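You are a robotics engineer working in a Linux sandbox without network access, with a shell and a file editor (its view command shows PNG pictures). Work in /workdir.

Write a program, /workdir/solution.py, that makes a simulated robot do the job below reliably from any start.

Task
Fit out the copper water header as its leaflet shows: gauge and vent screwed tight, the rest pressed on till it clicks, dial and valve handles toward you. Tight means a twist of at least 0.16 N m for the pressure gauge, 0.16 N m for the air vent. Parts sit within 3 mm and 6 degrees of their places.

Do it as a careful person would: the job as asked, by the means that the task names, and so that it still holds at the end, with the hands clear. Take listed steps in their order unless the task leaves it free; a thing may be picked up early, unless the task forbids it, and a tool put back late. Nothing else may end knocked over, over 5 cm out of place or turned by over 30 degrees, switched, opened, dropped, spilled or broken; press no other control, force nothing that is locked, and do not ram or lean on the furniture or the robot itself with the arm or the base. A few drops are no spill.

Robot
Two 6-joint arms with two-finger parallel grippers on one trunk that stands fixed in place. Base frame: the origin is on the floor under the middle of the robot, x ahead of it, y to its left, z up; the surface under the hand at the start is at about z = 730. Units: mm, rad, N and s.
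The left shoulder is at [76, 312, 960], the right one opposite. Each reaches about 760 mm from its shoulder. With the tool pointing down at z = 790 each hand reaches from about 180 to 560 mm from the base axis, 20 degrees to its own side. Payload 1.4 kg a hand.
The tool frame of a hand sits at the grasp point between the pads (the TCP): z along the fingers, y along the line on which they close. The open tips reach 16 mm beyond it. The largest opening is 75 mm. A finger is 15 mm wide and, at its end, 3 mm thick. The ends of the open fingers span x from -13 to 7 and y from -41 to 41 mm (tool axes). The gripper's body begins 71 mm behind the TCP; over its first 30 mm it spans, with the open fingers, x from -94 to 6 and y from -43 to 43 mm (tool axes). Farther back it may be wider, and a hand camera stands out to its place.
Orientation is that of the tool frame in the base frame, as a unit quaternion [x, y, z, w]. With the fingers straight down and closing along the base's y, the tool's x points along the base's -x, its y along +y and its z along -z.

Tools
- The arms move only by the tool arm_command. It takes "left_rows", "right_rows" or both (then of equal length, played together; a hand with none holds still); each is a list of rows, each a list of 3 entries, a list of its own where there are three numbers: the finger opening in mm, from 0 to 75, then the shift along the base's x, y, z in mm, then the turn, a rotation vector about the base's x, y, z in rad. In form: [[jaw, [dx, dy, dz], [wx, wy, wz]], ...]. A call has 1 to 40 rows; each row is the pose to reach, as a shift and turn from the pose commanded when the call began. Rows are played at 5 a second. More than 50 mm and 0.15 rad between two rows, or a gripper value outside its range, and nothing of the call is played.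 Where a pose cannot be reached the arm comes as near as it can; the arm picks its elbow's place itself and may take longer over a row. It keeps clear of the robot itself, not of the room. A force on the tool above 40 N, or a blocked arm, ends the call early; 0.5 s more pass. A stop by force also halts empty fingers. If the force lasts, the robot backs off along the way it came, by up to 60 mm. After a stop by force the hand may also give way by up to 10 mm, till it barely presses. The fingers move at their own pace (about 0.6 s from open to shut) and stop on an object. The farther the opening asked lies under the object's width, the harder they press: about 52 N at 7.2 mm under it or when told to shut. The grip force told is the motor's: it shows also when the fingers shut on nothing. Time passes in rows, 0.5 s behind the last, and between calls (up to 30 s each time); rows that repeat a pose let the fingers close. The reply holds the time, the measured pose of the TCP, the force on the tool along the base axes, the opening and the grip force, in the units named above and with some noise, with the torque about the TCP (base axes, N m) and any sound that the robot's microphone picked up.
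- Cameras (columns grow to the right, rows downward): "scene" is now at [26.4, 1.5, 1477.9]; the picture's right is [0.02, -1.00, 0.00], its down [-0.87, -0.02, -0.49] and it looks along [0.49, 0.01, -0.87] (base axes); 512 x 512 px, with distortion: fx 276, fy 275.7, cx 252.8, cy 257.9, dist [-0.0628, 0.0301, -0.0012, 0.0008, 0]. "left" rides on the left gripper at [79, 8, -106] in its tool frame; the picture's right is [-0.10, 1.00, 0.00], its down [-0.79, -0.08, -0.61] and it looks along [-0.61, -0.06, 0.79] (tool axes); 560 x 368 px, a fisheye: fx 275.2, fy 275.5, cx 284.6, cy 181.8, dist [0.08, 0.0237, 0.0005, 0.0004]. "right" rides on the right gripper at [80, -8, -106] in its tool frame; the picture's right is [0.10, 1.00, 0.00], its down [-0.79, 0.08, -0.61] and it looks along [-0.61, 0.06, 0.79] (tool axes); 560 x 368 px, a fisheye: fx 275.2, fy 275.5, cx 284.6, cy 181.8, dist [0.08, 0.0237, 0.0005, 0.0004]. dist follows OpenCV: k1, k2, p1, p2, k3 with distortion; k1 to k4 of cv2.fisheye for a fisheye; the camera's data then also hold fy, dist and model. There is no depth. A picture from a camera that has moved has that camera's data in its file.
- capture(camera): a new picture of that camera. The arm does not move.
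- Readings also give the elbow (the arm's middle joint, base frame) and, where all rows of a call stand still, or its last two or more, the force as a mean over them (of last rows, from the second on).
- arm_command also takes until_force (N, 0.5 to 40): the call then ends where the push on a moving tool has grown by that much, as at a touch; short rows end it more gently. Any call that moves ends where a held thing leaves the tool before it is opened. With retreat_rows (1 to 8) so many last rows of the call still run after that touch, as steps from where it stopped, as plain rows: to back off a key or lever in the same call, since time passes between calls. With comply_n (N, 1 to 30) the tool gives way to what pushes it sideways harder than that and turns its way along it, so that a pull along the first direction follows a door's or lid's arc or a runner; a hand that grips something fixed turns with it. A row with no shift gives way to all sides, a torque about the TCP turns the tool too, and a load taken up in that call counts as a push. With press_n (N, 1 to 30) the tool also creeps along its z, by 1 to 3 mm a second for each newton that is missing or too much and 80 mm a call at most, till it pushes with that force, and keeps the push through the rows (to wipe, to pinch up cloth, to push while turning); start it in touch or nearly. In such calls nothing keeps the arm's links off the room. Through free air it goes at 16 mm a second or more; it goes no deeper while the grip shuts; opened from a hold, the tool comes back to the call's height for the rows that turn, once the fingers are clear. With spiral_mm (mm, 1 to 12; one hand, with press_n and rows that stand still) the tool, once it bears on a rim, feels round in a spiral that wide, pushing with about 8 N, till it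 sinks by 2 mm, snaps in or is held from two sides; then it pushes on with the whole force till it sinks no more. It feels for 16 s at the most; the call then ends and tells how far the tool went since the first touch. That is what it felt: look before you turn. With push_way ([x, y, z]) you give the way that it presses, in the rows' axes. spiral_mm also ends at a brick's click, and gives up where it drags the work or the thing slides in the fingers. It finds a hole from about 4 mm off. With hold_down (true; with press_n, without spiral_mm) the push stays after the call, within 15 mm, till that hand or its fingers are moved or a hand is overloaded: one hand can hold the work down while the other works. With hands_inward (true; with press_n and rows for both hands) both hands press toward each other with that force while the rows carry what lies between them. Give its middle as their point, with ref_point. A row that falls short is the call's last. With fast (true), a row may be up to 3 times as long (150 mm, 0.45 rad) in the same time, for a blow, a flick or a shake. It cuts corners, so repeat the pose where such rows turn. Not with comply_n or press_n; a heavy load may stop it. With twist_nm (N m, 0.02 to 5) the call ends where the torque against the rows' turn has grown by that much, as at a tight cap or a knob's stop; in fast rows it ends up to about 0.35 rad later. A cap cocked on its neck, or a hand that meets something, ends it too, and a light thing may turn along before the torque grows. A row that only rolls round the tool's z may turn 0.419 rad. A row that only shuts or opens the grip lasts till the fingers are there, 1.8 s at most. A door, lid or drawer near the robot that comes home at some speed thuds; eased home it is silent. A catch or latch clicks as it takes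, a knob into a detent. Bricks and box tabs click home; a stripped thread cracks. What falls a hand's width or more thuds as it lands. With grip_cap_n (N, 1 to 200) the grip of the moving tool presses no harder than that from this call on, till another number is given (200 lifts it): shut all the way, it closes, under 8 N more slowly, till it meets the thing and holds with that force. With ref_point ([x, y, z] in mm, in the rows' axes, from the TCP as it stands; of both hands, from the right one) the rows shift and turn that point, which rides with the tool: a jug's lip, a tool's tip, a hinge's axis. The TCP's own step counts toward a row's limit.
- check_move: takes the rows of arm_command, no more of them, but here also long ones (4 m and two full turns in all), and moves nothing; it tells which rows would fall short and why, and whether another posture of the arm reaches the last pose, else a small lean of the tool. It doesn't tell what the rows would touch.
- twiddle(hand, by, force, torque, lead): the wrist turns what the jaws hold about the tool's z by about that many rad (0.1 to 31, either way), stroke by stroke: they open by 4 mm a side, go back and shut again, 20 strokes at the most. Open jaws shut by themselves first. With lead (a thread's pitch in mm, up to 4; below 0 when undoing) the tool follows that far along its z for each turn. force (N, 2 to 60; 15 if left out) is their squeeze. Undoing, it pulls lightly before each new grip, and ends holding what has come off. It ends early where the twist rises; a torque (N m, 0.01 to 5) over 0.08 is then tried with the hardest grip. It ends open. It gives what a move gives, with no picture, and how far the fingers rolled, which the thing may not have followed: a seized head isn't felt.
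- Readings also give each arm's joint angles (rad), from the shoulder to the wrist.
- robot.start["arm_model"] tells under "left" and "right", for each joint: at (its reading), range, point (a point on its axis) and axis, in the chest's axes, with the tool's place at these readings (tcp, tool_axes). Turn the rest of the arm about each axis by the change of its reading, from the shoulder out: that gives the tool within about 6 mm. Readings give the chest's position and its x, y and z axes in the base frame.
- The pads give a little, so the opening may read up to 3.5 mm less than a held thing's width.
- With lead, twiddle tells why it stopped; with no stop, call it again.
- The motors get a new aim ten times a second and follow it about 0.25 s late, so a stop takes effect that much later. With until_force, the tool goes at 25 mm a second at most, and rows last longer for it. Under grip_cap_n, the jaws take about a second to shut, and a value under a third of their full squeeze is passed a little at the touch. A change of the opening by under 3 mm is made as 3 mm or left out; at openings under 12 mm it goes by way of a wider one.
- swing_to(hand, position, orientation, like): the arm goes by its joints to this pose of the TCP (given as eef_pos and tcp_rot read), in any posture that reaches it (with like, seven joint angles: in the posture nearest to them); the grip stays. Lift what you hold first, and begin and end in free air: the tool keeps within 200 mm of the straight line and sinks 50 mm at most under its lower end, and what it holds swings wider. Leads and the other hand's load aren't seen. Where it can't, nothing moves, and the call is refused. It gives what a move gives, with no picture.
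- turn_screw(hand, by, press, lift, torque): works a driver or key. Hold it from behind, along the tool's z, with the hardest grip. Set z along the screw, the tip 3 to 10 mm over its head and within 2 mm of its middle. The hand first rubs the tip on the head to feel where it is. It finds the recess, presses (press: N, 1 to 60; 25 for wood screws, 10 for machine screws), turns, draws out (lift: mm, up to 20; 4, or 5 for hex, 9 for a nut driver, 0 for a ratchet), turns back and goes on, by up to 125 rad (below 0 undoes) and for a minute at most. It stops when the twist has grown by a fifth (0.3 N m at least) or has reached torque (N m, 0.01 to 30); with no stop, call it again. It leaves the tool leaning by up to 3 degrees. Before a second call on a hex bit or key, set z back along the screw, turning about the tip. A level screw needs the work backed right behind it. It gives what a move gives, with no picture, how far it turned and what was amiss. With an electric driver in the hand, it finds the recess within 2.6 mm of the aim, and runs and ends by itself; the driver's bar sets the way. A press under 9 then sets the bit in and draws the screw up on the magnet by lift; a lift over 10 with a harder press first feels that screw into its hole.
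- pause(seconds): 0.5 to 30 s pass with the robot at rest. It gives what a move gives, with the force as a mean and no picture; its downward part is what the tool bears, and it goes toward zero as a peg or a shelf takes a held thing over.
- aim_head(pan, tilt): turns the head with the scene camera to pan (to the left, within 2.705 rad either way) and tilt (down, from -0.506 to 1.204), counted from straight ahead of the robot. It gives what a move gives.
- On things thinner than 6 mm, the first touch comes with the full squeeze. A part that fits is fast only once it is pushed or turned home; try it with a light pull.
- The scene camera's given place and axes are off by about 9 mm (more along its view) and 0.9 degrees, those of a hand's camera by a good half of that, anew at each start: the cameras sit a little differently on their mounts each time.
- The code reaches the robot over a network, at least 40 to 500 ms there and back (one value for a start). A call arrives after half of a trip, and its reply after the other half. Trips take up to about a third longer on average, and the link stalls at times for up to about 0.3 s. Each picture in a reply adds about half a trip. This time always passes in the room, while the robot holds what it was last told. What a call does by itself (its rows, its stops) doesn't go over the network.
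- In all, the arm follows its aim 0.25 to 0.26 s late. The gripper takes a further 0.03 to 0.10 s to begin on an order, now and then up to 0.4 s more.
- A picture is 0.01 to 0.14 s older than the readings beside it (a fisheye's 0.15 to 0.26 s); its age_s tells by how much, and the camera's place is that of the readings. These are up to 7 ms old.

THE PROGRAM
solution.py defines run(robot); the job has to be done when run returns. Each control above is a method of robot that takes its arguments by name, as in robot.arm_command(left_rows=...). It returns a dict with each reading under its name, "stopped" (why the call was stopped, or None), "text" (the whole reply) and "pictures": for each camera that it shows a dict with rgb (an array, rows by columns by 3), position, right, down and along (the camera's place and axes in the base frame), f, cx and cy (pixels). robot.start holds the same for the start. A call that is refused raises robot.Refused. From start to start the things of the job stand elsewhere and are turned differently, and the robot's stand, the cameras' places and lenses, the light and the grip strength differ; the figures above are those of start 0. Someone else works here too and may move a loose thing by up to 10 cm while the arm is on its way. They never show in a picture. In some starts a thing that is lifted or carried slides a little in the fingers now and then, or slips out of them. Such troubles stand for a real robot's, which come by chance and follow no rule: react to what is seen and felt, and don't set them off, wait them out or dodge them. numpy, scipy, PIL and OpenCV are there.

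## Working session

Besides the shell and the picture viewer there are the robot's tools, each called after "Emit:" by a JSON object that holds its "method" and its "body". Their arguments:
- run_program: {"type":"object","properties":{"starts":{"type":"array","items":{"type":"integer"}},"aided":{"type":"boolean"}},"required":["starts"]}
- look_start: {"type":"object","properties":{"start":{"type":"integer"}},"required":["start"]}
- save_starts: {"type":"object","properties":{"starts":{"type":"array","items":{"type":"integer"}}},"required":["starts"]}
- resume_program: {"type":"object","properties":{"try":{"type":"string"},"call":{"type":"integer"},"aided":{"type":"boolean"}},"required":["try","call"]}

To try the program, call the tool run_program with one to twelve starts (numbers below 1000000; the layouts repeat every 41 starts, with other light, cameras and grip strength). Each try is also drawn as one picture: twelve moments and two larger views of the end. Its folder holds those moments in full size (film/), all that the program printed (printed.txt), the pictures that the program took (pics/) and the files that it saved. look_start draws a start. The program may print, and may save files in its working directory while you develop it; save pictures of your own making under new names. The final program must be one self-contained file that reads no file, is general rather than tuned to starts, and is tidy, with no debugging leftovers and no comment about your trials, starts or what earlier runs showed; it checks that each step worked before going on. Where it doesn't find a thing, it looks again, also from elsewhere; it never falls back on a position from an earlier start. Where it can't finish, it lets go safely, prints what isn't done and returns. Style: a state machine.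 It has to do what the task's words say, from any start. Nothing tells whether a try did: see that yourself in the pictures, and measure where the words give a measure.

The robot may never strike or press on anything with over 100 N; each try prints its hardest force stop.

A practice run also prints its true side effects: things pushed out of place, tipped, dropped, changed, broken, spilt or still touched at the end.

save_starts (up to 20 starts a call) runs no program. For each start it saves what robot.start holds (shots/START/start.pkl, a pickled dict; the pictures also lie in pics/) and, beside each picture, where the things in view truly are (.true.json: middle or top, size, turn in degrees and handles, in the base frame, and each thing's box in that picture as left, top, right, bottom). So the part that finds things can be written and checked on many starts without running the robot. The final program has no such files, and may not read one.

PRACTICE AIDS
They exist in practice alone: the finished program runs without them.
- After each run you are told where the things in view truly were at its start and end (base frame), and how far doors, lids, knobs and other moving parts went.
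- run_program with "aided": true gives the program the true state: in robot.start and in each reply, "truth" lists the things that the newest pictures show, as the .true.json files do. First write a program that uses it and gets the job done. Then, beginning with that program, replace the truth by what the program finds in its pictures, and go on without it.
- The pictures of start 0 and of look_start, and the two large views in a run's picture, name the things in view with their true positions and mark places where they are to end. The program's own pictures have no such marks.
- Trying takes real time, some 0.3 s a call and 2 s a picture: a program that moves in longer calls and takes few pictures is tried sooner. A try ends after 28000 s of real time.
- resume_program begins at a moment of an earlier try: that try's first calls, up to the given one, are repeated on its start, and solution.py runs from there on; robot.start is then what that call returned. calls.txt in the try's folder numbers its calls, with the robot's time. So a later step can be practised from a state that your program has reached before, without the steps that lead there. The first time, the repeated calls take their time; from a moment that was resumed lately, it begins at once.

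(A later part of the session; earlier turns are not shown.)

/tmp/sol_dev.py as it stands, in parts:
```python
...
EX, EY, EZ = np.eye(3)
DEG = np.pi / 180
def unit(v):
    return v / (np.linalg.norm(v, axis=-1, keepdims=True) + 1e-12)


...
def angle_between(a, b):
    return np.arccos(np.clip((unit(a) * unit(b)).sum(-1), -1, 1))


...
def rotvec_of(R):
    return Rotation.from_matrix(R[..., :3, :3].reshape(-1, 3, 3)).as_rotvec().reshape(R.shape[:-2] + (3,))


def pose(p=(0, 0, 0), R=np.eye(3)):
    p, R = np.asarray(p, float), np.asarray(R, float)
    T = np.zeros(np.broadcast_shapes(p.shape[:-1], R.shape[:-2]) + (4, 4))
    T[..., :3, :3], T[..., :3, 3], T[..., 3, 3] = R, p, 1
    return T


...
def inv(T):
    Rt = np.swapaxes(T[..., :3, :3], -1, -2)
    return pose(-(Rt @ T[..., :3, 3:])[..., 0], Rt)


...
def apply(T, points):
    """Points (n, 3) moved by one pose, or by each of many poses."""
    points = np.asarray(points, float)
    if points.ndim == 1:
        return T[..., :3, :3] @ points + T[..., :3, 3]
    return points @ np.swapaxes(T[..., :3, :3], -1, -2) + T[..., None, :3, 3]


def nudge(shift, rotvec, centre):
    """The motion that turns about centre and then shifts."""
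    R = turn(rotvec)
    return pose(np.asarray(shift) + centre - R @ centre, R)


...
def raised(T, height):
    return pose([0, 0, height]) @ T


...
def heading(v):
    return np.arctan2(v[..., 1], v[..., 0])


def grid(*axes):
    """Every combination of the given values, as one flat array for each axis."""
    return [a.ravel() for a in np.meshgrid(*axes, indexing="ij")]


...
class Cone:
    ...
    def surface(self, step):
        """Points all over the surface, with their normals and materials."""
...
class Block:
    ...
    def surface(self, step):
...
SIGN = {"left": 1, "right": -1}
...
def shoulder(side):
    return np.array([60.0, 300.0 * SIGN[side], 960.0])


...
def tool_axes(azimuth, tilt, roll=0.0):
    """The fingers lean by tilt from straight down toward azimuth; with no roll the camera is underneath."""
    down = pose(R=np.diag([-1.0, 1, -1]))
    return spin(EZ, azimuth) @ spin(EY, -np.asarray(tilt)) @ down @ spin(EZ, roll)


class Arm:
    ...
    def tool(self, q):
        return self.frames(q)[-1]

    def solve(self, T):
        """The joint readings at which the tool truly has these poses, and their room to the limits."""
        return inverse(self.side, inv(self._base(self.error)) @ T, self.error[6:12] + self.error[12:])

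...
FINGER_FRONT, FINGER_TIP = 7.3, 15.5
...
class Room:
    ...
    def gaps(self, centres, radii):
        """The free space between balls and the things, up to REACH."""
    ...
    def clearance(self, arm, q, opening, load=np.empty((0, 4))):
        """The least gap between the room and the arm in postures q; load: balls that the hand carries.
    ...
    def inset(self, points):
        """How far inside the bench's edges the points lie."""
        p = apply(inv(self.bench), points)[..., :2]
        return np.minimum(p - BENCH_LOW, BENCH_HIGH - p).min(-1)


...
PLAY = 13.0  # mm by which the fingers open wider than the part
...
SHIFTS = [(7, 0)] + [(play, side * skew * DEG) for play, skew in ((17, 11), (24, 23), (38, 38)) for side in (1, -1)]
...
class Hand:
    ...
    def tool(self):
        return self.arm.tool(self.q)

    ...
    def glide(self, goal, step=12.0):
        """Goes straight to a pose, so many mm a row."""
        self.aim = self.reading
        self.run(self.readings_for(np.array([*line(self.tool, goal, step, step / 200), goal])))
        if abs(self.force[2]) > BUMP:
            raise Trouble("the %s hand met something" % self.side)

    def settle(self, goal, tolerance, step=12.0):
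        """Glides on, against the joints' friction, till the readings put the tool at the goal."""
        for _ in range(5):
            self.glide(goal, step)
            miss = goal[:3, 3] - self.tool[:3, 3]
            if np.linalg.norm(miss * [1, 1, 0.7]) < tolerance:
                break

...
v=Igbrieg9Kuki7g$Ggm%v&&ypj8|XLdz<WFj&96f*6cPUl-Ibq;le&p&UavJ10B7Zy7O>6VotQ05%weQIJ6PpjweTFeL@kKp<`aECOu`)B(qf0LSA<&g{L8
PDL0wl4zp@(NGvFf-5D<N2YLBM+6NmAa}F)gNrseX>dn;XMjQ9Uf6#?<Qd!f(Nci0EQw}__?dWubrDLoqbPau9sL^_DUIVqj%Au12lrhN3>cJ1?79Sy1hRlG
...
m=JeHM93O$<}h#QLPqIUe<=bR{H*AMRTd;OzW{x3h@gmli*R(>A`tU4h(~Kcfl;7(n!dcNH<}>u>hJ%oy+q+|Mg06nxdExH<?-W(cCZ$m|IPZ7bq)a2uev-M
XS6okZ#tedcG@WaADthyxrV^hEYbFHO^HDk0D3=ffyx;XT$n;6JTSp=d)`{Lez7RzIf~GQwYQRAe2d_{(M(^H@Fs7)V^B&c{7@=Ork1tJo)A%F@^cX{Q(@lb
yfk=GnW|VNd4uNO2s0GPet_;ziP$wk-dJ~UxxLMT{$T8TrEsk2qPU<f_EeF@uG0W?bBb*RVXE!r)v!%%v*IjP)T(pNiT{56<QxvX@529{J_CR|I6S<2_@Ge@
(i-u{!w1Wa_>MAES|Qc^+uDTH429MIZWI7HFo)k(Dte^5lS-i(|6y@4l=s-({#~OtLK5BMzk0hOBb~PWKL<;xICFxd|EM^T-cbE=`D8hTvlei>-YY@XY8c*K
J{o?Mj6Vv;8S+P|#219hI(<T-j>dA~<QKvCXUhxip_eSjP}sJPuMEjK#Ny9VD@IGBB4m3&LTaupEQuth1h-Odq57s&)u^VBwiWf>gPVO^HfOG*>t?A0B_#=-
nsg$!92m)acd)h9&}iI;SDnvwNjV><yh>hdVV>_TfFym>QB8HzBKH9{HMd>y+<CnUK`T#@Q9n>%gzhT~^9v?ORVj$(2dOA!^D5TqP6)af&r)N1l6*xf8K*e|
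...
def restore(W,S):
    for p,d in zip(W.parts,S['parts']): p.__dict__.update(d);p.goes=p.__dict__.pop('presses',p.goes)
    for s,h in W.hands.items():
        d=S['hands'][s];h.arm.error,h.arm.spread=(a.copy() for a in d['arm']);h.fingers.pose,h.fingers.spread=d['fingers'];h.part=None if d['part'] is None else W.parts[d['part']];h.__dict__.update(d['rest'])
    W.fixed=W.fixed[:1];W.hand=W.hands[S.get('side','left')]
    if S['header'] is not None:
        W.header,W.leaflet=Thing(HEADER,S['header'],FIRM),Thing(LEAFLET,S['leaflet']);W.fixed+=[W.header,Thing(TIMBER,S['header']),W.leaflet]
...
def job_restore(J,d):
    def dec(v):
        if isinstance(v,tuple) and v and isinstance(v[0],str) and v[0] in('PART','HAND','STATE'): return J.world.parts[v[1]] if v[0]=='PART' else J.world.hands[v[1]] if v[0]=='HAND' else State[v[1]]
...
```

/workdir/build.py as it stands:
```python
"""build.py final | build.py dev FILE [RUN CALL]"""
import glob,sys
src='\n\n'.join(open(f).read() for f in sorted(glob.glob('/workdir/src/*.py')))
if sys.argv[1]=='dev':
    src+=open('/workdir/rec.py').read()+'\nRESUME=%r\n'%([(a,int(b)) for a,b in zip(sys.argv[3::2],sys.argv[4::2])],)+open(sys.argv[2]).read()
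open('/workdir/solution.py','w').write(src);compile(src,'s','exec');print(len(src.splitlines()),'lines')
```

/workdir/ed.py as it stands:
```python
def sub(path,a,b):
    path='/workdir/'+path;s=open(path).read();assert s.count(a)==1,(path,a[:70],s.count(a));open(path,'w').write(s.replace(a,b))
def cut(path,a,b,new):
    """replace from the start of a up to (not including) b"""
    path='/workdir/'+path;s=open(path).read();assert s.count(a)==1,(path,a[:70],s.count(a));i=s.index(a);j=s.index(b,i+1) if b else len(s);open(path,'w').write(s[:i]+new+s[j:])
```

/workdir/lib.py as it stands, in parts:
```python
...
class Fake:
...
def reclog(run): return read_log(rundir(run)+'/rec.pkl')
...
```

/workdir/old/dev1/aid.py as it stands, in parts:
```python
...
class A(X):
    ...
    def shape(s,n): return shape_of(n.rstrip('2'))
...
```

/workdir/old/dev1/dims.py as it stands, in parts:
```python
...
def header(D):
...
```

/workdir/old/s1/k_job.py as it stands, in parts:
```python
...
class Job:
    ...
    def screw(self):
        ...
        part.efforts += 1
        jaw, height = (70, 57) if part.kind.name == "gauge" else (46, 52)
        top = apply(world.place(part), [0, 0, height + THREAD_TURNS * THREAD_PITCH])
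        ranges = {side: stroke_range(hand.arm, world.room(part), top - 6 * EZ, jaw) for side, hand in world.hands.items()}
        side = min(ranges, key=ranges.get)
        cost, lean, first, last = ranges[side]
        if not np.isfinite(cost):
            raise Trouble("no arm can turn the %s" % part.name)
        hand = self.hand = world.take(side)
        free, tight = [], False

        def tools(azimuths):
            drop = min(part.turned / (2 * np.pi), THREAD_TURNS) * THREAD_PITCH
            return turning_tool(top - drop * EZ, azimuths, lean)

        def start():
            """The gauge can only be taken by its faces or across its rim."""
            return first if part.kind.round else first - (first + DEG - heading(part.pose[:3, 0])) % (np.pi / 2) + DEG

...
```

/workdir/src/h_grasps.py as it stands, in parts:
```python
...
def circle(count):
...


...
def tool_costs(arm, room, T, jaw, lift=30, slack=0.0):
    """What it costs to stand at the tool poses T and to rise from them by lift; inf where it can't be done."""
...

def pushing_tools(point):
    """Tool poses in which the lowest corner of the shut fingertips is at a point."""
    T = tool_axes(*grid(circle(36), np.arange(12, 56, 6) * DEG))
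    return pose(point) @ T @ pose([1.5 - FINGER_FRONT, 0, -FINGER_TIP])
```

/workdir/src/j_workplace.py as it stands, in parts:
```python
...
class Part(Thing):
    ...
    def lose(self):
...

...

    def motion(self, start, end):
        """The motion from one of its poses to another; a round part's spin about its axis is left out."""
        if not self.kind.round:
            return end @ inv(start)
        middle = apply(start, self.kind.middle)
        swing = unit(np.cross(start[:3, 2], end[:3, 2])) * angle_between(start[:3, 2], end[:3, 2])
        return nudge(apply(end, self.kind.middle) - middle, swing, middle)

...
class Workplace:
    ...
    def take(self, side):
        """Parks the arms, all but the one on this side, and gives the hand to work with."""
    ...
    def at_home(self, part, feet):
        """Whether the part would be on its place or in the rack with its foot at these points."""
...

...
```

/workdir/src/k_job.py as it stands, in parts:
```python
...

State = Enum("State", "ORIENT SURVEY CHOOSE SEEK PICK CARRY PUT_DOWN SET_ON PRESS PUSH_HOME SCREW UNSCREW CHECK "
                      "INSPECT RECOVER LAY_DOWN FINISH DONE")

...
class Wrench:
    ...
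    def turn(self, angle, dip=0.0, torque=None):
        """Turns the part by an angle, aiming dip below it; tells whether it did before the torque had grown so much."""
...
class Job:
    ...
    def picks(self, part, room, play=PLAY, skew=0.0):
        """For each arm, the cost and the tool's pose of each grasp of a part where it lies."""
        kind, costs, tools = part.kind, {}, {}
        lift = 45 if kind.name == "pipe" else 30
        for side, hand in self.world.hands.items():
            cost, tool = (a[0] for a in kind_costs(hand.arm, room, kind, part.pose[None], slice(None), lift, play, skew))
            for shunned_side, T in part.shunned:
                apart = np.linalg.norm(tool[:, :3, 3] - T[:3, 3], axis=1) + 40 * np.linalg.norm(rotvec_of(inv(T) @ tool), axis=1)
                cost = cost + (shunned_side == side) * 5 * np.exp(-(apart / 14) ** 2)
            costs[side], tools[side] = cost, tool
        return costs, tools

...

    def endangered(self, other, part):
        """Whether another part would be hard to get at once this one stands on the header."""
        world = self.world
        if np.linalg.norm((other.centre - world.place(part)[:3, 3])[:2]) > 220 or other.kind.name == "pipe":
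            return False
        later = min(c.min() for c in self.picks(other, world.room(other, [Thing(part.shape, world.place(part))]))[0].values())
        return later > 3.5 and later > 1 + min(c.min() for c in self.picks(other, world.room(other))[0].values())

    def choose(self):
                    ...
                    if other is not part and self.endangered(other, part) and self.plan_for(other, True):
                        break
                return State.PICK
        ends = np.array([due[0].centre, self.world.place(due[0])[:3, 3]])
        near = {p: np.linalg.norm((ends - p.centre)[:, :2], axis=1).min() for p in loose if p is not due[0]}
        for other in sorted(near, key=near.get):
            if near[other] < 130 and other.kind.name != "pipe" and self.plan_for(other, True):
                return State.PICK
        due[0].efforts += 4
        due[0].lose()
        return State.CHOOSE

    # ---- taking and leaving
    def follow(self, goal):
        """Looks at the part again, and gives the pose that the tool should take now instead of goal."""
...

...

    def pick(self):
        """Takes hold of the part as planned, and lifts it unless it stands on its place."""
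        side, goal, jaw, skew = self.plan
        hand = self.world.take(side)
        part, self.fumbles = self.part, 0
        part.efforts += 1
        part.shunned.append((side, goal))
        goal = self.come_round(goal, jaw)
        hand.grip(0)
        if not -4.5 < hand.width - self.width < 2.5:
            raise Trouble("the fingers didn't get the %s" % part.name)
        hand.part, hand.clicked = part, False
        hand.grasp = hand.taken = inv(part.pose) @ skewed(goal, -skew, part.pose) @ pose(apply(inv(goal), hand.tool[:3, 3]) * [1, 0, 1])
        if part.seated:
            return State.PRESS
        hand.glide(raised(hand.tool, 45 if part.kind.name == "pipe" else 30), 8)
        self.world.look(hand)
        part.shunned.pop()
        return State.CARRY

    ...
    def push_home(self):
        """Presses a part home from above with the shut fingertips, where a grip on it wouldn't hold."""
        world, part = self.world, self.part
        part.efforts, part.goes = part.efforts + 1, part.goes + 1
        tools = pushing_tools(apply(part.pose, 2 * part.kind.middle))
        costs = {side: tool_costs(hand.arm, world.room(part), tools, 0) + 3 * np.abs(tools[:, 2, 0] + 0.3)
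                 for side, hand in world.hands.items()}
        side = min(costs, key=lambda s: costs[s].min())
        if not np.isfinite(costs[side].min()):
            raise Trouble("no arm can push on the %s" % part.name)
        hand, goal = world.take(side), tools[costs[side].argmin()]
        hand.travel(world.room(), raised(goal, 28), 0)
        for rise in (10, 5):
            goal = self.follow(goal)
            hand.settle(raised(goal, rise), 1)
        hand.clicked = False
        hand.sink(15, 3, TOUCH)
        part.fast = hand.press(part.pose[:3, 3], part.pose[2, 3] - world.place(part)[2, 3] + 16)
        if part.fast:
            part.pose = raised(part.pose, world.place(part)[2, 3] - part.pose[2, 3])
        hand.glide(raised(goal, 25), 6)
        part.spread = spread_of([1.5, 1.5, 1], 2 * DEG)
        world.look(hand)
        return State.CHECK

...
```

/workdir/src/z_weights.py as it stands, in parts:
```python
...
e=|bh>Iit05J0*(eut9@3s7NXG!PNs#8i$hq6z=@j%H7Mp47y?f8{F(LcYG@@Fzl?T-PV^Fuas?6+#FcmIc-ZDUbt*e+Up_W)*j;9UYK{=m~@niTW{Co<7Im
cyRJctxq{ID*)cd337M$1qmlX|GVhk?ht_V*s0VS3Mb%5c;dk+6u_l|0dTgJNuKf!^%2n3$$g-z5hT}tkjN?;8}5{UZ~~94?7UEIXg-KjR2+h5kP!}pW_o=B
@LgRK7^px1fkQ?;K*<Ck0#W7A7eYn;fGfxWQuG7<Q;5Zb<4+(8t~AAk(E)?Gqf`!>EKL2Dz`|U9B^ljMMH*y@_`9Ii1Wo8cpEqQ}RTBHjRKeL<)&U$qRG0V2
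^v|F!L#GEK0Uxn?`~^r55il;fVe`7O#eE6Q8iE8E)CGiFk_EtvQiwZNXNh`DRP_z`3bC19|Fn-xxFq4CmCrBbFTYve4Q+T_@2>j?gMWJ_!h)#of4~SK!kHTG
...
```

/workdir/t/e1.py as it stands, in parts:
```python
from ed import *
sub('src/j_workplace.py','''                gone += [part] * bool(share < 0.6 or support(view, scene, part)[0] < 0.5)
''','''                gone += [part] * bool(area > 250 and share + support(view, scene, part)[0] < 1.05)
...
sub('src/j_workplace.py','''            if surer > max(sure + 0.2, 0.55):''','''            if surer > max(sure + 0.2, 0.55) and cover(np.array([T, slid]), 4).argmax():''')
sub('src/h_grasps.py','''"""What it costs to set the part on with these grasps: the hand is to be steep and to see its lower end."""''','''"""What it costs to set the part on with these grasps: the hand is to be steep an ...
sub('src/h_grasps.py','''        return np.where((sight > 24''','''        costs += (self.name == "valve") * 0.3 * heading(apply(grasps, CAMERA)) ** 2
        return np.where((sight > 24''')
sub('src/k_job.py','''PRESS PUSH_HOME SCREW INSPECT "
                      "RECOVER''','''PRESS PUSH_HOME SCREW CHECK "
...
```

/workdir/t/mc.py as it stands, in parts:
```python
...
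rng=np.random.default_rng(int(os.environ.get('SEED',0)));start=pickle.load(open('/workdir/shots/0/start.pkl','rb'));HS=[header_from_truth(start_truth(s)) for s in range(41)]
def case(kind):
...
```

```bash
cd /workdir && cat > t/mw.py <<'E'
"""mw.py N kinds : can a part that rolled against something be picked?"""
from mc import *
def wall_case(kind):
    while True:
        st,J,part,xy,room=case(kind);P=part.shape.surface(4)[0];T=part.pose;d=unit(np.cross(T[:3,2],EZ)*[1,1,0])*rng.choice([-1,1]) if rng.random()<.7 else turn(rng.uniform(0,7)*EZ)@EX
        Ts=pose(np.arange(0,120,2.)[:,None]*d)@T;hit=room.gaps(apply(Ts,P),0.).min(1)<0
        if not hit.any(): continue
        T=Ts[max(hit.argmax()-1,0)]
        for _ in range(rng.choice([3,40,40])):
            c=apply(T,part.kind.middle);Ts=nudge(rng.normal(size=(30,3))*[1,1,0]*.8+d*.4,np.outer(rng.normal(size=30)*2*DEG,EZ),c)@T
            prog=np.where(room.gaps(apply(Ts,P),0.).min(1)>0,(apply(Ts,part.kind.middle)-c)@d,-9)
            if prog.max()>0: T=Ts[prog.argmax()]
        if room.gaps(apply(T,P),0.).min()<2: part.pose=T;return st,J,part,apply(inv(J.world.header.pose),part.centre)[:2],room
def pickable(J,part): return next((c for play,skew in [(PLAY,0)]+SHIFTS if np.isfinite(c:=min(v.min() for v in J.picks(part,J.world.room() if skew else J.world.room(part),play,skew)[0].values()))),np.inf)
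if __name__=='__main__':
  for kind in sys.argv[2:]:
    out=[];keep=[]
    for i in range(int(sys.argv[1])):
        st,J,part,xy,room=wall_case(kind);c=pickable(J,part)
        far=min(np.linalg.norm((part.centre-shoulder(s))[:2]) for s in SIGN);out.append([*xy,far,c,(heading(part.pose[:3,2])-heading(J.world.header.pose[:3,0]))/DEG,st])
    out=np.array(out);bad=~np.isfinite(out[:,3]);front=out[:,0]<0
    print(kind,'front bad %d/%d behind bad %d/%d'%(bad[front].sum(),front.sum(),bad[~front].sum(),(~front).sum()))
    if 'V' in os.environ: print(' '.join('(%d,%d r%d a%d)'%(o[0],o[1],o[2],o[4]) for o in out[bad]),flush=True)
E
(V=1 timeout 550 ./py t/mw.py 60 vent gauge cap > /tmp/a1.txt 2>&1 &) ; V=1 timeout 550 ./py t/mw.py 60 valve pipe; sleep 20; cat /tmp/a1.txt
```

```text
valve front bad 1/29 behind bad 5/31
(40,242 r458 a-179) (43,-85 r529 a-88) (39,242 r348 a178) (272,52 r683 a-88) (52,-75 r562 a-90) (-61,-112 r204 a166)
pipe front bad 16/28 behind bad 15/32
(-38,-114 r427 a89) (-43,74 r426 a96) (249,226 r665 a-102) (-37,-48 r293 a89) (-37,113 r485 a-89) (-27,-257 r429 a-179) (-38,80 r463 a90) (-38,35 r489 a90) (37,-141 r489 a-90) (37,169 r527 a89) (40,101 r425 a-88) (-38,-53 r430 a-90) (37,-41 r524 a90) (37,218 r490 a91) (38,-63 r453 a89) (-37,84 r501 a90) (-71,257 r300 a0) (-38,-155 r319 a88) (38,58 r553 a89) (38,161 r466 a-90) (-38,-18 r407 a-89) (-37,0 r471 a90) (68,166 r577 a39) (286,84 r773 a97) (-38,-114 r427 a-90) (271,153 r780 a88) (70,200 r546 a36) (-37,68 r413 a90) (-38,120 r549 a89) (38,126 r501 a-89) (217,-182 r617 a-99)
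vent front bad 4/28 behind bad 1/32
(49,249 r500 a0) (-39,-249 r312 a0) (-50,249 r417 a0) (-42,249 r315 a0) (-26,247 r323 a-14)
gauge front bad 1/34 behind bad 2/26
(104,253 r605 a-147) (112,413 r612 a98) (-163,244 r156 a49)
cap front bad 4/33 behind bad 3/27
(21,244 r478 a-146) (-23,252 r434 a179) (-4,251 r352 a179) (-48,-76 r209 a-33) (-9,-249 r292 a-164) (43,-20 r615 a-89) (30,248 r495 a93)
```

```bash
cd /workdir && mkdir -p old/s8 && cp src/*.py old/s8/ && cat > /tmp/e.py <<'E'
from ed import *
sub('src/h_grasps.py','''    return pose(point) @ T @ pose([1.5 - FINGER_FRONT, 0, -FINGER_TIP])
''','''    return pose(point) @ T @ pose([1.5 - FINGER_FRONT, 0, -FINGER_TIP])


def pushing_costs(arm, room, tools):
    """The shut fingers push best with a slight lean, so that their wedge stands upright."""
    return tool_costs(arm, room, tools, 0) + 3 * np.abs(tools[:, 2, 0] + 0.3)


def shoves(room, part):
    """The ways to push a part by an end or a flank that run it into nothing: the gain, the start and the travel."""
    points, middle = apply(part.pose, part.shape.surface(5)[0]), apply(part.pose, part.kind.middle)
    middle[2] = points[:, 2].min() + 4
    for side, slant in zip(*grid(heading(part.pose[:3, 2]) + circle(4), np.array([0, 30, -30]) * DEG)):
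        out, travel = turn(side * EZ) @ EX, turn((side + slant) * EZ) @ EX * -48
        shifts = np.outer(np.linspace(0, 0.8, 5), travel)
        gaps = room.gaps(points + shifts[:, None], 0.0)
        reach = np.min([np.abs(np.linalg.norm((middle + shifts - shoulder(s))[:, :2], axis=1) - 400) for s in SIGN], 0)
        ease = gaps.mean(1) - 0.1 * reach + np.minimum(room.inset(middle + shifts) - 60, 0)
        if gaps.min() > min(gaps[0].min(), 0) - 2:
            yield ease[-1] - ease[0], middle + out * (((points - middle) @ out).max() + 13), travel
''')
sub('src/j_workplace.py','''    def motion(self, start, end):''','''    def aversion(self, side, tools):
        """What it costs to come to it with tool poses like those that have failed."""
        costs = np.zeros(len(tools))
        for T in [T for failed, T in self.shunned if failed == side]:
            swing = np.linalg.norm(rotvec_of(inv(T) @ tools), axis=1)
            costs += 5 * np.exp(-((np.linalg.norm(tools[:, :3, 3] - T[:3, 3], axis=1) + 40 * swing) / 14) ** 2)
        return costs

    def motion(self, start, end):''')
sub('src/k_job.py','''            for shunned_side, T in part.shunned:
                apart = np.linalg.norm(tool[:, :3, 3] - T[:3, 3], axis=1) + 40 * np.linalg.norm(rotvec_of(inv(T) @ tool), axis=1)
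                cost = cost + (shunned_side == side) * 5 * np.exp(-(apart / 14) ** 2)
            costs[side], tools[side] = cost, tool
''','''            costs[side], tools[side] = cost + part.aversion(side, tool), tool
''')
sub('src/k_job.py','''    def endangered(self''','''    def plan_shove(self, part):
        """Tells whether a part can be pushed toward more room, and if so makes that the plan."""
        world, best = self.world, np.inf
        room, whole_room = world.room(part), world.room()
        for gain, start, travel in [] if world.at_home(part, part.pose[:3, 3]) else shoves(room, part):
            tools = pushing_tools(start)
            for side, hand in world.hands.items():
                costs = np.max([pushing_costs(hand.arm, within, pose(share * travel) @ tools)
                                for within, share in ((whole_room, 0), (room, 0.3), (room, 0.6), (room, 1))], 0)
                costs += part.aversion(side, tools) - gain / 2
                if costs.min() < best:
                    best, self.part, self.plan = costs.min(), part, (side, tools[costs.argmin()], travel)
        return best < np.inf

    def endangered(self''')
sub('src/k_job.py','''        due[0].efforts += 4
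        due[0].lose()
        return State.CHOOSE
''','''        if self.plan_shove(due[0]):
            return State.SHOVE
        due[0].efforts += 4
        due[0].lose()
        return State.CHOOSE
''')
sub('src/k_job.py','''    def pick(self):''','''    def hover(self, goal, rises):
        """Brings the shut fingertips down over a pose by the part, guided by their camera; gives that pose."""
        self.hand.travel(self.world.room(), raised(goal, 28), 0)
        for rise in rises:
            goal = self.follow(goal)
            self.hand.settle(raised(goal, rise), 1)
        return goal

    def shove(self):
        """Pushes a part that lies too tight to be gripped a little way off; it is then looked for anew."""
        side, goal, travel = self.plan
        hand, part = self.world.take(side), self.part
        part.efforts += 1
        part.shunned.append((side, goal))
        goal = self.hover(goal, (10, 0))
        part.pose = pose(0.8 * travel) @ part.pose
        part.lose()
        hand.glide(pose(travel) @ goal, 3)
        hand.glide(pose(-travel / 10) @ hand.tool, 5)
        hand.glide(raised(hand.tool, 30), 8)
        return State.CHOOSE

    def pick(self):''')
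sub('src/k_job.py','''        costs = {side: tool_costs(hand.arm, world.room(part), tools, 0) + 3 * np.abs(tools[:, 2, 0] + 0.3)
                 for side, hand in world.hands.items()}
''','''        costs = {side: pushing_costs(hand.arm, world.room(part), tools) for side, hand in world.hands.items()}
''')
sub('src/k_job.py','''        hand, goal = world.take(side), tools[costs[side].argmin()]
        hand.travel(world.room(), raised(goal, 28), 0)
        for rise in (10, 5):
            goal = self.follow(goal)
            hand.settle(raised(goal, rise), 1)
''','''        hand = world.take(side)
        goal = self.hover(tools[costs[side].argmin()], (10, 5))
''')
sub('src/k_job.py','''"ORIENT SURVEY CHOOSE SEEK PICK CARRY PUT_DOWN SET_ON PRESS PUSH_HOME SCREW UNSCREW CHECK "
                      "INSPECT''','''"ORIENT SURVEY CHOOSE SEEK SHOVE PICK CARRY PUT_DOWN SET_ON PRESS PUSH_HOME SCREW UNSCREW "
                      "CHECK INSPECT''')
E
PYTHONPATH=. ./py /tmp/e.py; cat dev.py; cat > t/ms.py <<'E'
"""ms.py N kinds : does shoving free a part?"""
from mw import *
for kind in sys.argv[2:]:
    res=[]
    for i in range(int(sys.argv[1])):
        st,J,part,xy,room=wall_case(kind)
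        if np.isfinite(pickable(J,part)): continue
        log='(%d,%d a%d)'%(*xy,(heading(part.pose[:3,2])-heading(J.world.header.pose[:3,0]))/DEG)
        for k in range(5):
            t0=time.time()
            if not J.plan_shove(part): log+=' NONE';break
            side,T,tr=J.plan;log+=' %s%s t%d'%(side[0],(inv(J.world.header.pose)[:2,:2]@tr[:2]).round().astype(int).tolist(),angle_between(T[:3,2],-EZ)/DEG)
            part.pose=pose(.8*tr*[1,1,0])@part.pose
            if np.isfinite(pickable(J,part)): log+=' ok';break
        print(kind,log,flush=True)
E
(timeout 550 ./py t/ms.py 70 vent gauge cap > /tmp/a1.txt 2>&1 &) ; timeout 300 ./py t/ms.py 70 valve;  timeout 200 ./py t/ms.py 25 pipe; sleep 30; cat /tmp/a1.txt
```

```text
"""dev loader: executes the src files into this namespace"""
import glob as _g, pickle, time, sys, os, json
for _f in sorted(_g.glob(''+os.environ.get('SRC','/workdir/src')+'/*.py')): exec(compile(open(_f).read(),_f,'exec'))
np.set_printoptions(precision=2,suppress=True,linewidth=170)
def qof(r,h): return np.delete(np.array(r[h+'_joint angles']),2)
def Tof(r,h): return pose(r[h+'_eef_pos'],Rotation.from_quat(r[h+'_tcp_rot']).as_matrix())
def load(run):
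    return pickle.load(open(_g.glob(f'/workdir/runs/{run}*')[0]+'/log.pkl','rb'))
def start_truth(s):
    T={}
    for c in ['scene','left','right']:
        for t in json.load(open(f'/workdir/shots/{s%41}/pics/000_{c}.true.json'))['things']: T[(t['name'],tuple(t['centre']))]=t
    return list(T.values())
def header_from_truth(tr):
    d={t['name']:np.array(t['centre']) for t in tr}
    u=unit(d['orange pipe']-d['blue pipe']); T=pose([*d['blue pipe'][:2],730])@spin(EZ,heading(u))
    return T@pose([95,-285,0])
valve (40,242 a-179) NONE
valve (43,-85 a-88) r[23, 42] t18 ok
valve (39,242 a178) NONE
valve (272,52 a-88) r[-25, 41] t48 ok
valve (52,-75 a-90) NONE
valve (-61,-112 a166) NONE
valve (52,180 a-90) l[24, 42] t12 ok
valve (52,-28 a90) NONE
pipe (38,-117 a-89) NONE
pipe (38,152 a-89) NONE
pipe (-37,-42 a-90) r[-24, 42] t48 ok
pipe (37,107 a89) r[24, 41] t48 ok
pipe (38,116 a-89) NONE
pipe (38,-103 a90) r[24, 42] t12 ok
pipe (-75,-12 a0) NONE
pipe (-38,-42 a89) l[-24, -41] t48 ok
pipe (-72,-256 a-179) r[-42, 24] t36 ok
pipe (-74,-257 a-179) r[-42, 24] t36 ok
pipe (40,-91 a-88) r[23, 42] t12 ok
pipe (37,176 a-90) NONE
pipe (37,131 a-89) NONE
pipe (38,-46 a90) NONE
vent (49,249 a0) NONE
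vent (-39,-249 a0) r[-42, 24] t18 ok
vent (-50,249 a0) l[48, 0] t42 NONE
vent (-42,249 a0) l[48, 0] t42 NONE
vent (-26,247 a-14) NONE
vent (45,131 a91) NONE
vent (-58,249 a-179) r[48, 0] t42 NONE
vent (257,104 a92) NONE
vent (45,88 a92) l[23, 42] t24 ok
gauge (232,-98 a-135) NONE
gauge (-141,267 a141) NONE
cap (-64,251 a0) r[48, 1] t42 NONE
cap (1,251 a178) NONE
cap (49,162 a-37) NONE
cap (43,-135 a-90) r[24, -42] t12 ok
cap (52,-252 a-179) r[-48, 0] t18 NONE
cap (29,246 a-34) NONE
cap (42,3 a-90) r[24, -42] t18 ok
cap (43,10 a-86) NONE
cap (43,-193 a-86) NONE
cap (-29,-251 a-1) r[48, -1] t48 NONE
cap (42,200 a-90) NONE
cap (43,-45 a-90) r[24, -42] t18 ok
cap (42,137 a-90) l[24, 41] t18 ok
```

```bash
cd /workdir && grep -n "plan_shove\|def shove\|def hover\|def aversion\|def pushing_costs" src/*.py && cat > t/ms2.py <<'E'
"""why no shove?"""
from mw import *
for kind in sys.argv[2:]:
    for i in range(int(sys.argv[1])):
        st,J,part,xy,room=wall_case(kind)
        if np.isfinite(pickable(J,part)) or J.plan_shove(part): continue
        W=J.world;whole=W.room();log='%s (%d,%d a%d) hx%d:'%(kind,*xy,(heading(part.pose[:3,2])-heading(W.header.pose[:3,0]))/DEG,W.header.pose[0,3])
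        for gain,start,tr in shoves(room,part):
            T=pushing_tools(start);best=[]
            for within,share in((whole,0),(room,.3),(room,.6),(room,1)):
                g=[]
                for h in W.hands.values():
                    q,ok=h.arm.solve(pose(share*tr)@T);g.append(np.where(ok>.025,within.clearance(h.arm,q,0),-99))
                best.append(np.concatenate(g))
            best=np.array(best);log+=' %s %s'%((inv(W.header.pose)[:2,:2]@tr[:2]).round().astype(int).tolist(),best[:,best.min(0).argmax()].round().astype(int).tolist())
        print(log.replace(', ',','),flush=True)
E
(timeout 500 ./py t/ms2.py 70 vent cap > /tmp/a1.txt 2>&1 &) ; timeout 300 ./py t/ms2.py 70 valve;  timeout 200 ./py t/ms2.py 25 pipe; sleep 15; cat /tmp/a1.txt
```

```text
src/h_grasps.py:267:def pushing_costs(arm, room, tools):
src/h_grasps.py:272:def shoves(room, part):
src/j_workplace.py:53:    def aversion(self, side, tools):
src/k_job.py:169:    def plan_shove(self, part):
src/k_job.py:223:        if self.plan_shove(due[0]):
src/k_job.py:263:    def hover(self, goal, rises):
src/k_job.py:271:    def shove(self):
valve (40,242 a-179) hx460: [48,0] [-13,-12,-12,-12] [42,-24] [-10,-11,-12,-11] [-48,0] [-5,-7,-7,-7]
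valve (39,242 a178) hx360: [48,-1] [-13,-12,-12,-11] [41,-25] [-10,-11,-12,-12] [-48,1] [-6,-7,-7,-7]
valve (52,-75 a-90) hx560: [0,48] [-2,-4,-6,-7] [24,42] [-11,-6,-4,-6] [0,-48] [-7,-9,-7,-6] [24,-42] [-13,-13,-13,-6] [48,0] [-23,-23,-23,-18] [42,24] [-22,-23,-14,-11] [42,-24] [-21,-18,-15,-13]
valve (-61,-112 a166) hx275: [-14,46] [-2,-10,-20,-20] [-47,11] [-14,-11,-10,-13] [-46,-14] [-7,-2,-7,-5] [-35,33] [-14,-14,-10,-10] [-11,-47] [-13,-10,-11,-10] [-33,-35] [-13,-13,-13,-12]
valve (52,-28 a90) hx510: [0,-48] [-6,-6,-6,-8] [24,-41] [-9,-9,-10,-1] [48,0] [-23,-21,-15,-6] [41,24] [-23,-21,-19,-6] [42,-24] [-24,-23,-24,-8] [0,48] [-9,-10,-12,-9] [24,42] [-18,-11,-6,-6]
pipe (38,-117 a-89) hx460: [0,48] [-1,-3,1,2] [24,42] [-1,4,8,8] [0,-48] [-1,-2,-1,0] [24,-41] [-4,-4,-2,8] [48,0] [-12,-9,0,8] [41,24] [-12,-11,-9,-2] [42,-24] [-11,-6,1,8]
pipe (38,152 a-89) hx460: [0,48] [-3,-1,-2,0] [24,42] [-3,-1,-6,-6] [0,-48] [-1,-7,-6,0] [24,-41] [1,-1,0,-1] [48,0] [-20,-6,5,1] [41,24] [-20,-7,0,-8] [42,-24] [-20,-8,-1,-6]
pipe (38,116 a-89) hx560: [0,48] [-17,-20,-16,-19] [24,42] [-15,-12,-7,-13] [0,-48] [-9,-9,-10,-10] [24,-41] [-17,-10,-12,-4] [48,0] [-24,-25,-21,-7] [41,24] [-24,-24,-23,-10] [42,-24] [-25,-25,-16,-7]
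pipe (-75,-12 a0) hx275: [-48,0] [-8,-6,-6,-6] [-41,-24] [-16,-9,-6,-10] [-42,24] [-8,-4,6,-1] [0,-48] [3,-9,-19,-20] [-24,-42] [-4,-12,-20,-20] [0,48] [-20,-17,-10,-10] [-24,41] [-20,-16,-13,-10]
pipe (37,176 a-90) hx510: [0,48] [-2,-2,0,0] [24,42] [-2,-4,-3,2] [0,-48] [5,0,-6,-5] [24,-42] [-7,0,6,-2] [48,0] [-18,-18,-9,2] [42,24] [-19,-18,-7,8] [42,-24] [-18,-11,-6,-7]
pipe (37,131 a-89) hx360: [0,48] [-2,-1,0,-2] [24,42] [-1,-1,2,8] [0,-48] [-6,-6,-6,-6] [24,-42] [-6,-6,-6,-6] [48,0] [-18,-9,1,8] [42,24] [-18,-14,-7,8] [42,-24] [-16,-8,0,8]
pipe (38,-46 a90) hx460: [0,-48] [-6,-6,-6,-6] [24,-42] [-8,-6,-7,-6] [48,0] [-23,-21,-10,-11] [42,24] [-19,-11,-6,-6] [42,-24] [-20,-8,-9,-18] [0,48] [-9,-6,-6,-6] [24,42] [-2,1,-2,4]
vent (49,249 a0) hx510: [-48,0] [-14,-13,-11,-13] [24,-41] [-13,-9,-2,6] [48,0] [-12,-10,-11,-12] [42,-24] [-13,-10,-12,-9]
vent (-26,247 a-14) hx360: [-46,-13] [-16,-16,-14,-12]
vent (45,131 a91) hx510: [1,-48] [-12,-4,-5,-11] [25,-41] [-16,-9,-6,-6] [48,1] [-13,-8,-10,-6] [41,25] [-14,-13,-13,-11] [42,-23] [-13,-9,-8,-6] [-1,48] [0,-1,-3,-2] [23,42] [-6,-4,-1,8]
vent (257,104 a92) hx460: [2,-48] [-99,-99,-99,-99] [26,-41] [-99,-99,-99,-99] [-22,-42] [-6,-6,-6,-6] [48,2] [-99,-99,-99,-99] [41,26] [-99,-99,-99,-99] [42,-22] [-99,-99,-99,-99] [-2,48] [-99,-99,-99,-99] [-26,41] [-99,-99,-99,-99] [22,42] [-99,-99,-99,-99] [-48,-2] [-99,-99,-99,-99] [-41,-26] [-99,-99,-99,-99] [-42,22] [-99,-99,-99,-99]
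cap (-12,247 a75) hx410: [-46,-13] [-13,-7,-6,-6]
cap (14,242 a18) hx560: [-47,9] [-8,-11,-12,-16]
cap (-9,248 a-85) hx410: [-48,-4] [-12,-13,-12,-11]
cap (-31,251 a179) hx360: [48,0] [-2,-7,-3,-5] [-48,0] [-10,-2,-4,-6] [-42,-24] [-7,-6,-6,-6]
cap (44,251 a0) hx560: [-48,0] [-11,-14,-15,-15] [0,-48] [-16,-12,-11,1] [24,-41] [-15,-14,-11,-3] [48,0] [-15,-15,-15,-10] [42,-24] [-14,-9,-4,-13]
cap (42,225 a-84) hx510: [4,-48] [-12,-6,-4,-8] [28,-39] [-12,-8,1,-8] [48,4] [-14,-3,-8,-13] [39,28] [-14,-8,-9,-13] [44,-20] [-14,-13,-12,0]
cap (-24,251 a0) hx510: [-48,0] [-11,-6,-6,-6] [-42,-24] [-11,-7,-6,-6] [48,0] [-6,-6,-6,-7]
cap (-11,251 a179) hx510: [48,-1] [-11,-11,-11,-12] [-48,1] [-12,-13,-12,-12] [-42,-24] [-13,-11,-6,-6]
cap (-21,249 a22) hx510: [-44,-19] [-10,-6,-6,-6] [48,-6] [-9,-8,-6,-7]
cap (-16,-251 a-177) hx510: [48,2] [1,1,1,0] [-48,-2] [0,-1,-1,-2] [-42,22] [-3,-2,-2,-2]
cap (43,173 a-90) hx460: [0,48] [-2,-2,-2,-5] [24,41] [-2,5,8,-2] [0,-48] [-6,-5,-6,-6] [24,-42] [-6,0,8,8] [48,0] [-18,-15,-7,5] [42,24] [-18,-18,-10,4] [41,-24] [-18,-8,-7,-11]
cap (43,136 a89) hx560: [0,-48] [-17,-17,-9,-16] [24,-42] [-20,-17,-19,-20] [48,0] [-16,-15,-17,-17] [42,24] [-16,-14,-17,-14] [41,-24] [-13,-11,-8,-2] [0,48] [-16,-14,-15,-16] [24,41] [-15,-12,-12,-9]
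cap (25,251 a1) hx460: [-48,-1] [-9,-13,-10,-14] [48,1] [-14,-13,-9,-13] [42,-23] [-11,-12,-12,-12]
cap (44,172 a-99) hx510: [8,47] [-5,-3,-1,-5] [30,37] [-5,-1,0,-2] [17,-45] [-3,1,4,8] [47,-8] [-17,-11,-5,-4] [45,17] [-17,-14,-3,5] [37,-30] [-17,-7,-10,-14]
```

```bash
cd /workdir && cat > /tmp/e.py <<'E'
from ed import *
cut('src/h_grasps.py','def pushing_tools(point):','def pushing_costs','''def pushing_tools(point, tilts, rolls=(0,)):
    """Tool poses in which the lowest corner of the shut fingertips is at a point."""
    T = tool_axes(*grid(circle(36), tilts * DEG, rolls))
    return pose(point) @ T @ pose([1.5 - FINGER_FRONT, 0, -FINGER_TIP])


''')
sub('src/h_grasps.py','''    for side, slant in zip(*grid(heading(part.pose[:3, 2]) + circle(4), np.array([0, 30, -30]) * DEG)):
        out, travel = turn(side * EZ) @ EX, turn((side + slant) * EZ) @ EX * -48
''','''    for side, slant, length in zip(*grid(heading(part.pose[:3, 2]) + circle(4), [0, 30 * DEG, -30 * DEG], [28, 48])):
        out, travel = turn(side * EZ) @ EX, turn((side + slant) * EZ) @ EX * -length
''')
sub('src/h_grasps.py','np.linspace(0, 0.8, 5)','np.linspace(0, 1 - 9 / length, 5)')
sub('src/k_job.py','tools = pushing_tools(start)','tools = pushing_tools(start, np.arange(5, 72, 11), np.arange(-2, 3) * 0.6)')
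sub('src/k_job.py','pushing_tools(apply(part.pose, 2 * part.kind.middle))','pushing_tools(apply(part.pose, 2 * part.kind.middle), np.arange(12, 56, 6))')
E
PYTHONPATH=. ./py /tmp/e.py; tail -32 src/h_grasps.py; sed -i 's/pose(.8\*tr\*\[1,1,0\])/pose(tr-9*unit(tr))/; s/log+=. %s%s t%d.%(/log+=" %.0fs"%(time.time()-t0);log+=" %s%s t%d"%(/' t/ms.py
(timeout 570 ./py t/ms.py 70 vent gauge cap > /tmp/a1.txt 2>&1 &) ; timeout 250 ./py t/ms.py 70 valve;  timeout 300 ./py t/ms.py 25 pipe; sleep 20; cat /tmp/a1.txt
```

```text
        for first, end in np.flatnonzero(np.diff(good)).reshape(-1, 2):
            span = azimuths[first] - azimuths[end - 1]
            if span > 91 * DEG:
                wanted = (184 if span > 183 * DEG else 92) * DEG
                middle = (azimuths[first] + azimuths[end - 1]) / 2
                best = min(best, (np.pi / wanted + 3 * lean - 0.3 * span, lean, middle + wanted / 2, middle - wanted / 2))
    return best


def pushing_tools(point, tilts, rolls=(0,)):
    """Tool poses in which the lowest corner of the shut fingertips is at a point."""
    T = tool_axes(*grid(circle(36), tilts * DEG, rolls))
    return pose(point) @ T @ pose([1.5 - FINGER_FRONT, 0, -FINGER_TIP])


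def pushing_costs(arm, room, tools):
    """The shut fingers push best with a slight lean, so that their wedge stands upright."""
    return tool_costs(arm, room, tools, 0) + 3 * np.abs(tools[:, 2, 0] + 0.3)


def shoves(room, part):
    """The ways to push a part by an end or a flank that run it into nothing: the gain, the start and the travel."""
    points, middle = apply(part.pose, part.shape.surface(5)[0]), apply(part.pose, part.kind.middle)
    middle[2] = points[:, 2].min() + 4
    for side, slant, length in zip(*grid(heading(part.pose[:3, 2]) + circle(4), [0, 30 * DEG, -30 * DEG], [28, 48])):
        out, travel = turn(side * EZ) @ EX, turn((side + slant) * EZ) @ EX * -length
        shifts = np.outer(np.linspace(0, 1 - 9 / length, 5), travel)
        gaps = room.gaps(points + shifts[:, None], 0.0)
        reach = np.min([np.abs(np.linalg.norm((middle + shifts - shoulder(s))[:, :2], axis=1) - 400) for s in SIGN], 0)
        ease = gaps.mean(1) - 0.1 * reach + np.minimum(room.inset(middle + shifts) - 60, 0)
        if gaps.min() > min(gaps[0].min(), 0) - 2:
            yield ease[-1] - ease[0], middle + out * (((points - middle) @ out).max() + 13), travel
valve (40,242 a-179) 2s l[-28, 0] t5 NONE
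valve (43,-85 a-88) 3s r[14, 25] t16 ok
valve (39,242 a178) 2s l[-28, 1] t5 1s l[-28, 1] t16 1s l[28, -1] t27 1s l[-28, 1] t16 1s l[28, -1] t27
valve (272,52 a-88) 1s l[-23, -42] t49 ok
valve (52,-75 a-90) NONE
valve (-61,-112 a166) NONE
valve (52,180 a-90) 4s l[24, 42] t16 ok
valve (52,-28 a90) 3s l[24, -41] t38 ok
pipe (38,-117 a-89) 6s r[24, 42] t5 ok
pipe (38,152 a-89) 5s l[24, -41] t38 ok
pipe (-37,-42 a-90) 7s r[-24, 42] t49 ok
pipe (37,107 a89) 10s l[24, 41] t27 ok
pipe (38,116 a-89) NONE
pipe (38,-103 a90) 7s r[24, 42] t5 ok
pipe (-75,-12 a0) NONE
pipe (-38,-42 a89) 6s r[-24, -41] t27 ok
pipe (-72,-256 a-179) 2s r[-42, 24] t38 ok
pipe (-74,-257 a-179) 3s r[-42, 24] t38 ok
pipe (40,-91 a-88) 6s r[23, 42] t5 ok
pipe (37,176 a-90) 3s l[24, -42] t27 ok
pipe (37,131 a-89) 8s l[24, 42] t27 ok
pipe (38,-46 a90) 6s r[24, 42] t16 ok
vent (49,249 a0) 2s l[-24, -14] t16 ok
vent (-39,-249 a0) 1s r[-42, 24] t16 ok
vent (-50,249 a0) 2s l[24, -14] t5 ok
vent (-42,249 a0) 2s l[24, -14] t5 ok
vent (-26,247 a-14) 1s l[27, -7] t27 NONE
vent (45,131 a91) 2s r[23, 42] t38 ok
vent (-58,249 a-179) 2s l[24, -14] t5 ok
vent (257,104 a92) 0s l[-22, -42] t49 ok
vent (45,88 a92) 2s l[23, 42] t27 ok
gauge (232,-98 a-135) NONE
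gauge (-141,267 a141) 4s r[-22, 18] t38 4s l[-28, 4] t16 NONE
cap (-64,251 a0) 2s r[24, -14] t38 ok
cap (1,251 a178) NONE
cap (49,162 a-37) NONE
cap (43,-135 a-90) 3s r[24, -42] t5 ok
cap (52,-252 a-179) 2s r[-24, 14] t16 ok
cap (29,246 a-34) NONE
cap (42,3 a-90) 4s r[24, -42] t16 ok
cap (43,10 a-86) NONE
cap (43,-193 a-86) 2s r[21, 43] t38 2s r[16, -23] t27 ok
cap (-29,-251 a-1) 1s r[-48, 1] t5 ok
cap (42,200 a-90) NONE
cap (43,-45 a-90) 3s r[24, -42] t16 ok
cap (42,137 a-90) 3s l[24, 41] t16 ok
```

```bash
cd /workdir && cat t/one.py t/once.py; sed -n 70,90p rec.py; ./py build.py dev t/one.py 061_start291 246
```

```text
def run(robot):
    J=begin(robot,RESUME);R=J.world.robot;state=State[R.label];k=0
    while state is not State.DONE:
        mark(J,state.name,False)
        try: new=J.step(state)
        except Exception: print('CRASH [%d]'%R.n,traceback.format_exc()[-900:]);break
        if new is State.RECOVER: print('  ^ [%d]'%R.n,J.part and J.part.name)
        if J.troubles>12 and new is State.RECOVER: print('too many troubles');break
        k+=1
        if state is State.CHECK and J.part.fitted or k>25: break
        state=new
    mark(J,'END')
def run(robot):
    J=begin(robot,RESUME);R=J.world.robot;state=State[R.label];k=0
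    while state is not State.DONE:
        mark(J,state.name,False)
        try: new=J.step(state)
        except Exception: print('CRASH [%d]'%R.n,traceback.format_exc()[-900:]);break
        if new is State.RECOVER: print('  ^ [%d]'%R.n,J.part and J.part.name)
        if J.troubles>12 and new is State.RECOVER: print('too many troubles');break
        k+=1
        if state is State.CHECK and True or k>25: break
        state=new
    mark(J,'END')
        first=L[0]['start'];R.start=first;J=Job(R);restore(J.world,m['world']);job_restore(J,m['job']);R.n=m['n'];R.label=m['mark']
    else: J=Job(R)
    R.put(start={k:v for k,v in R.start.items() if k!='arm_model'});R.W=J.world
    return J
def deg(d): return np.concatenate([d[:3],d[3:]/DEG])
3961 lines
```

Emit:
{"method": "resume_program", "body": {"try": "061_start291", "call": 246, "aided": true}}

```text
start 291: the program ran to its end; ended at 660 s after 53 calls; force stops 0; side effects: none; picture: runs/062_start291/film.png
truly, at the start (base frame, mm): red valve middle [501.0, 136.0, 741.0], turned -26.0 degrees; red pipe middle [565.0, 315.0, 781.0], turned 90.0 degrees; blue valve middle [453.0, 223.0, 741.0], turned -179.0 degrees; blue pipe middle [465.0, 315.0, 781.0], turned 90.0 degrees; white valve middle [378.0, -216.0, 741.0], turned 153.0 degrees; white pipe middle [515.0, 315.0, 781.0], turned 90.0 degrees; orange valve middle [419.0, -12.0, 741.0], turned 90.0 degrees; orange pipe middle [615.0, 315.0, 781.0], turned 90.0 degrees; stop cap middle [421.0, 135.0, 745.0], turned -43.0 degrees; stop cap middle [679.0, 100.0, 745.0], turned 155.0 degrees; pressure gauge middle [453.0, -204.0, 741.0], turned 77.0 degrees; air vent middle [473.0, -65.0, 746.0], turned 57.0 degrees; thumb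 nut middle [455.0, 435.0, 737.0], turned 90.0 degrees; thumb nut middle [525.0, 435.0, 737.0], turned 90.0 degrees; clear cover middle [420.0, 608.0, 746.0], turned -90.0 degrees; red crank middle [635.0, 428.0, 745.0], turned -90.0 degrees
truly, at the end (base frame, mm): red valve middle [501.0, 136.0, 741.0], turned -26.0 degrees; red pipe middle [565.0, 315.0, 781.0], turned 90.0 degrees; blue valve middle [453.0, 223.0, 741.0], turned -179.0 degrees; blue pipe middle [465.0, 315.0, 781.0], turned 90.0 degrees; white valve middle [378.0, -216.0, 741.0], turned 153.0 degrees; white pipe middle [515.0, 315.0, 781.0], turned 90.0 degrees; orange valve middle [419.0, -12.0, 741.0], turned 90.0 degrees; orange pipe middle [615.0, 315.0, 781.0], turned 90.0 degrees; stop cap middle [560.0, -95.0, 805.0], turned -83.0 degrees; stop cap middle [679.0, 100.0, 745.0], turned 155.0 degrees; pressure gauge middle [560.0, 220.0, 823.0], turned -89.0 degrees; air vent middle [513.0, -216.0, 746.0], turned -76.0 degrees; leaflet middle [829.0, -30.0, 863.0], turned -91.0 degrees
resume ('061_start291', 246) 531.4
[246] CHOOSE t=531 real=7 cpu=8 pics=0
[246] SEEK t=531 real=7 cpu=8 pics=0
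[250] CHOOSE t=547 real=26 cpu=12 pics=2
[250] CHOOSE t=547 real=31 cpu=17 pics=2
[250] SEEK t=547 real=31 cpu=17 pics=2
[254] CHOOSE t=564 real=48 cpu=19 pics=4
[254] CHOOSE t=564 real=53 cpu=25 pics=4
[254] SEEK t=564 real=53 cpu=25 pics=4
[258] CHOOSE t=579 real=68 cpu=27 pics=6
[258] CHOOSE t=579 real=72 cpu=31 pics=6
[258] SEEK t=579 real=72 cpu=31 pics=6
[262] CHOOSE t=591 real=84 cpu=33 pics=8
[262] CHOOSE t=591 real=88 cpu=37 pics=8
[262] SEEK t=591 real=88 cpu=37 pics=8
[266] CHOOSE t=604 real=100 cpu=40 pics=10
[266] CHOOSE t=604 real=104 cpu=44 pics=10
[266] PICK t=604 real=104 cpu=44 pics=10
[274] CARRY t=623 real=125 cpu=46 pics=13
[276] SET_ON t=629 real=136 cpu=47 pics=14
[291] PRESS t=648 real=167 cpu=49 pics=16
[299] CHECK t=659 real=184 cpu=50 pics=17
[299] END t=659 real=184 cpu=50 pics=17
```

```bash
cd /workdir && cat > t/ms3.py <<'E'
from lib import *
L=reclog(sys.argv[1]);m=[e for e in L if e.get('mark')=='CHOOSE' and e['n']==int(sys.argv[2])][0]
J=Job(Fake(L[0]['start']));restore(J.world,m['world']);job_restore(J,m['job']);W=J.world;part=J.part;room=W.room(part);whole=W.room()
Hi=inv(W.header.pose);print(part.name,apply(Hi,part.pose[:3,3]),apply(Hi,apply(part.pose,2*part.kind.middle)))
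P=apply(part.pose,part.shape.surface(5)[0]);print('gap',room.gaps(P,0.).min(),'low',P[:,2].min())
for gain,start,tr in shoves(room,part):
    T=pushing_tools(start,np.arange(5,72,11),np.arange(-2,3)*.6);best=[]
    for within,share in((whole,0),(room,.3),(room,.6),(room,1)):
        g=[]
        for h in W.hands.values():
            q,ok=h.arm.solve(pose(share*tr)@T);g.append(np.where(ok>.025,within.clearance(h.arm,q,0),-99))
        best.append(np.concatenate(g))
    best=np.array(best);print('%.1f'%gain,apply(Hi,start).round(),(Hi[:2,:2]@tr[:2]).round(),best[:,best.min(0).argmax()].round(1))
print(J.plan_shove(part))
E
./py t/ms3.py 062_start291 250
```

```text
air vent [ -82.13 -254.31   16.03] [ -12.15 -237.39   16.03]
gap 0.6278748 low 730.200227022443
6.9 [   0. -234.    4.] [-27.   8.] [ 2.2  2.3  2.7 -0.3]
15.4 [   0. -234.    4.] [-46.  14.] [ 2.2  3.3 -0.5  8.2]
15.2 [ -40. -274.    4.] [-33.  35.] [-9.  -2.1  2.1  7.2]
False
```

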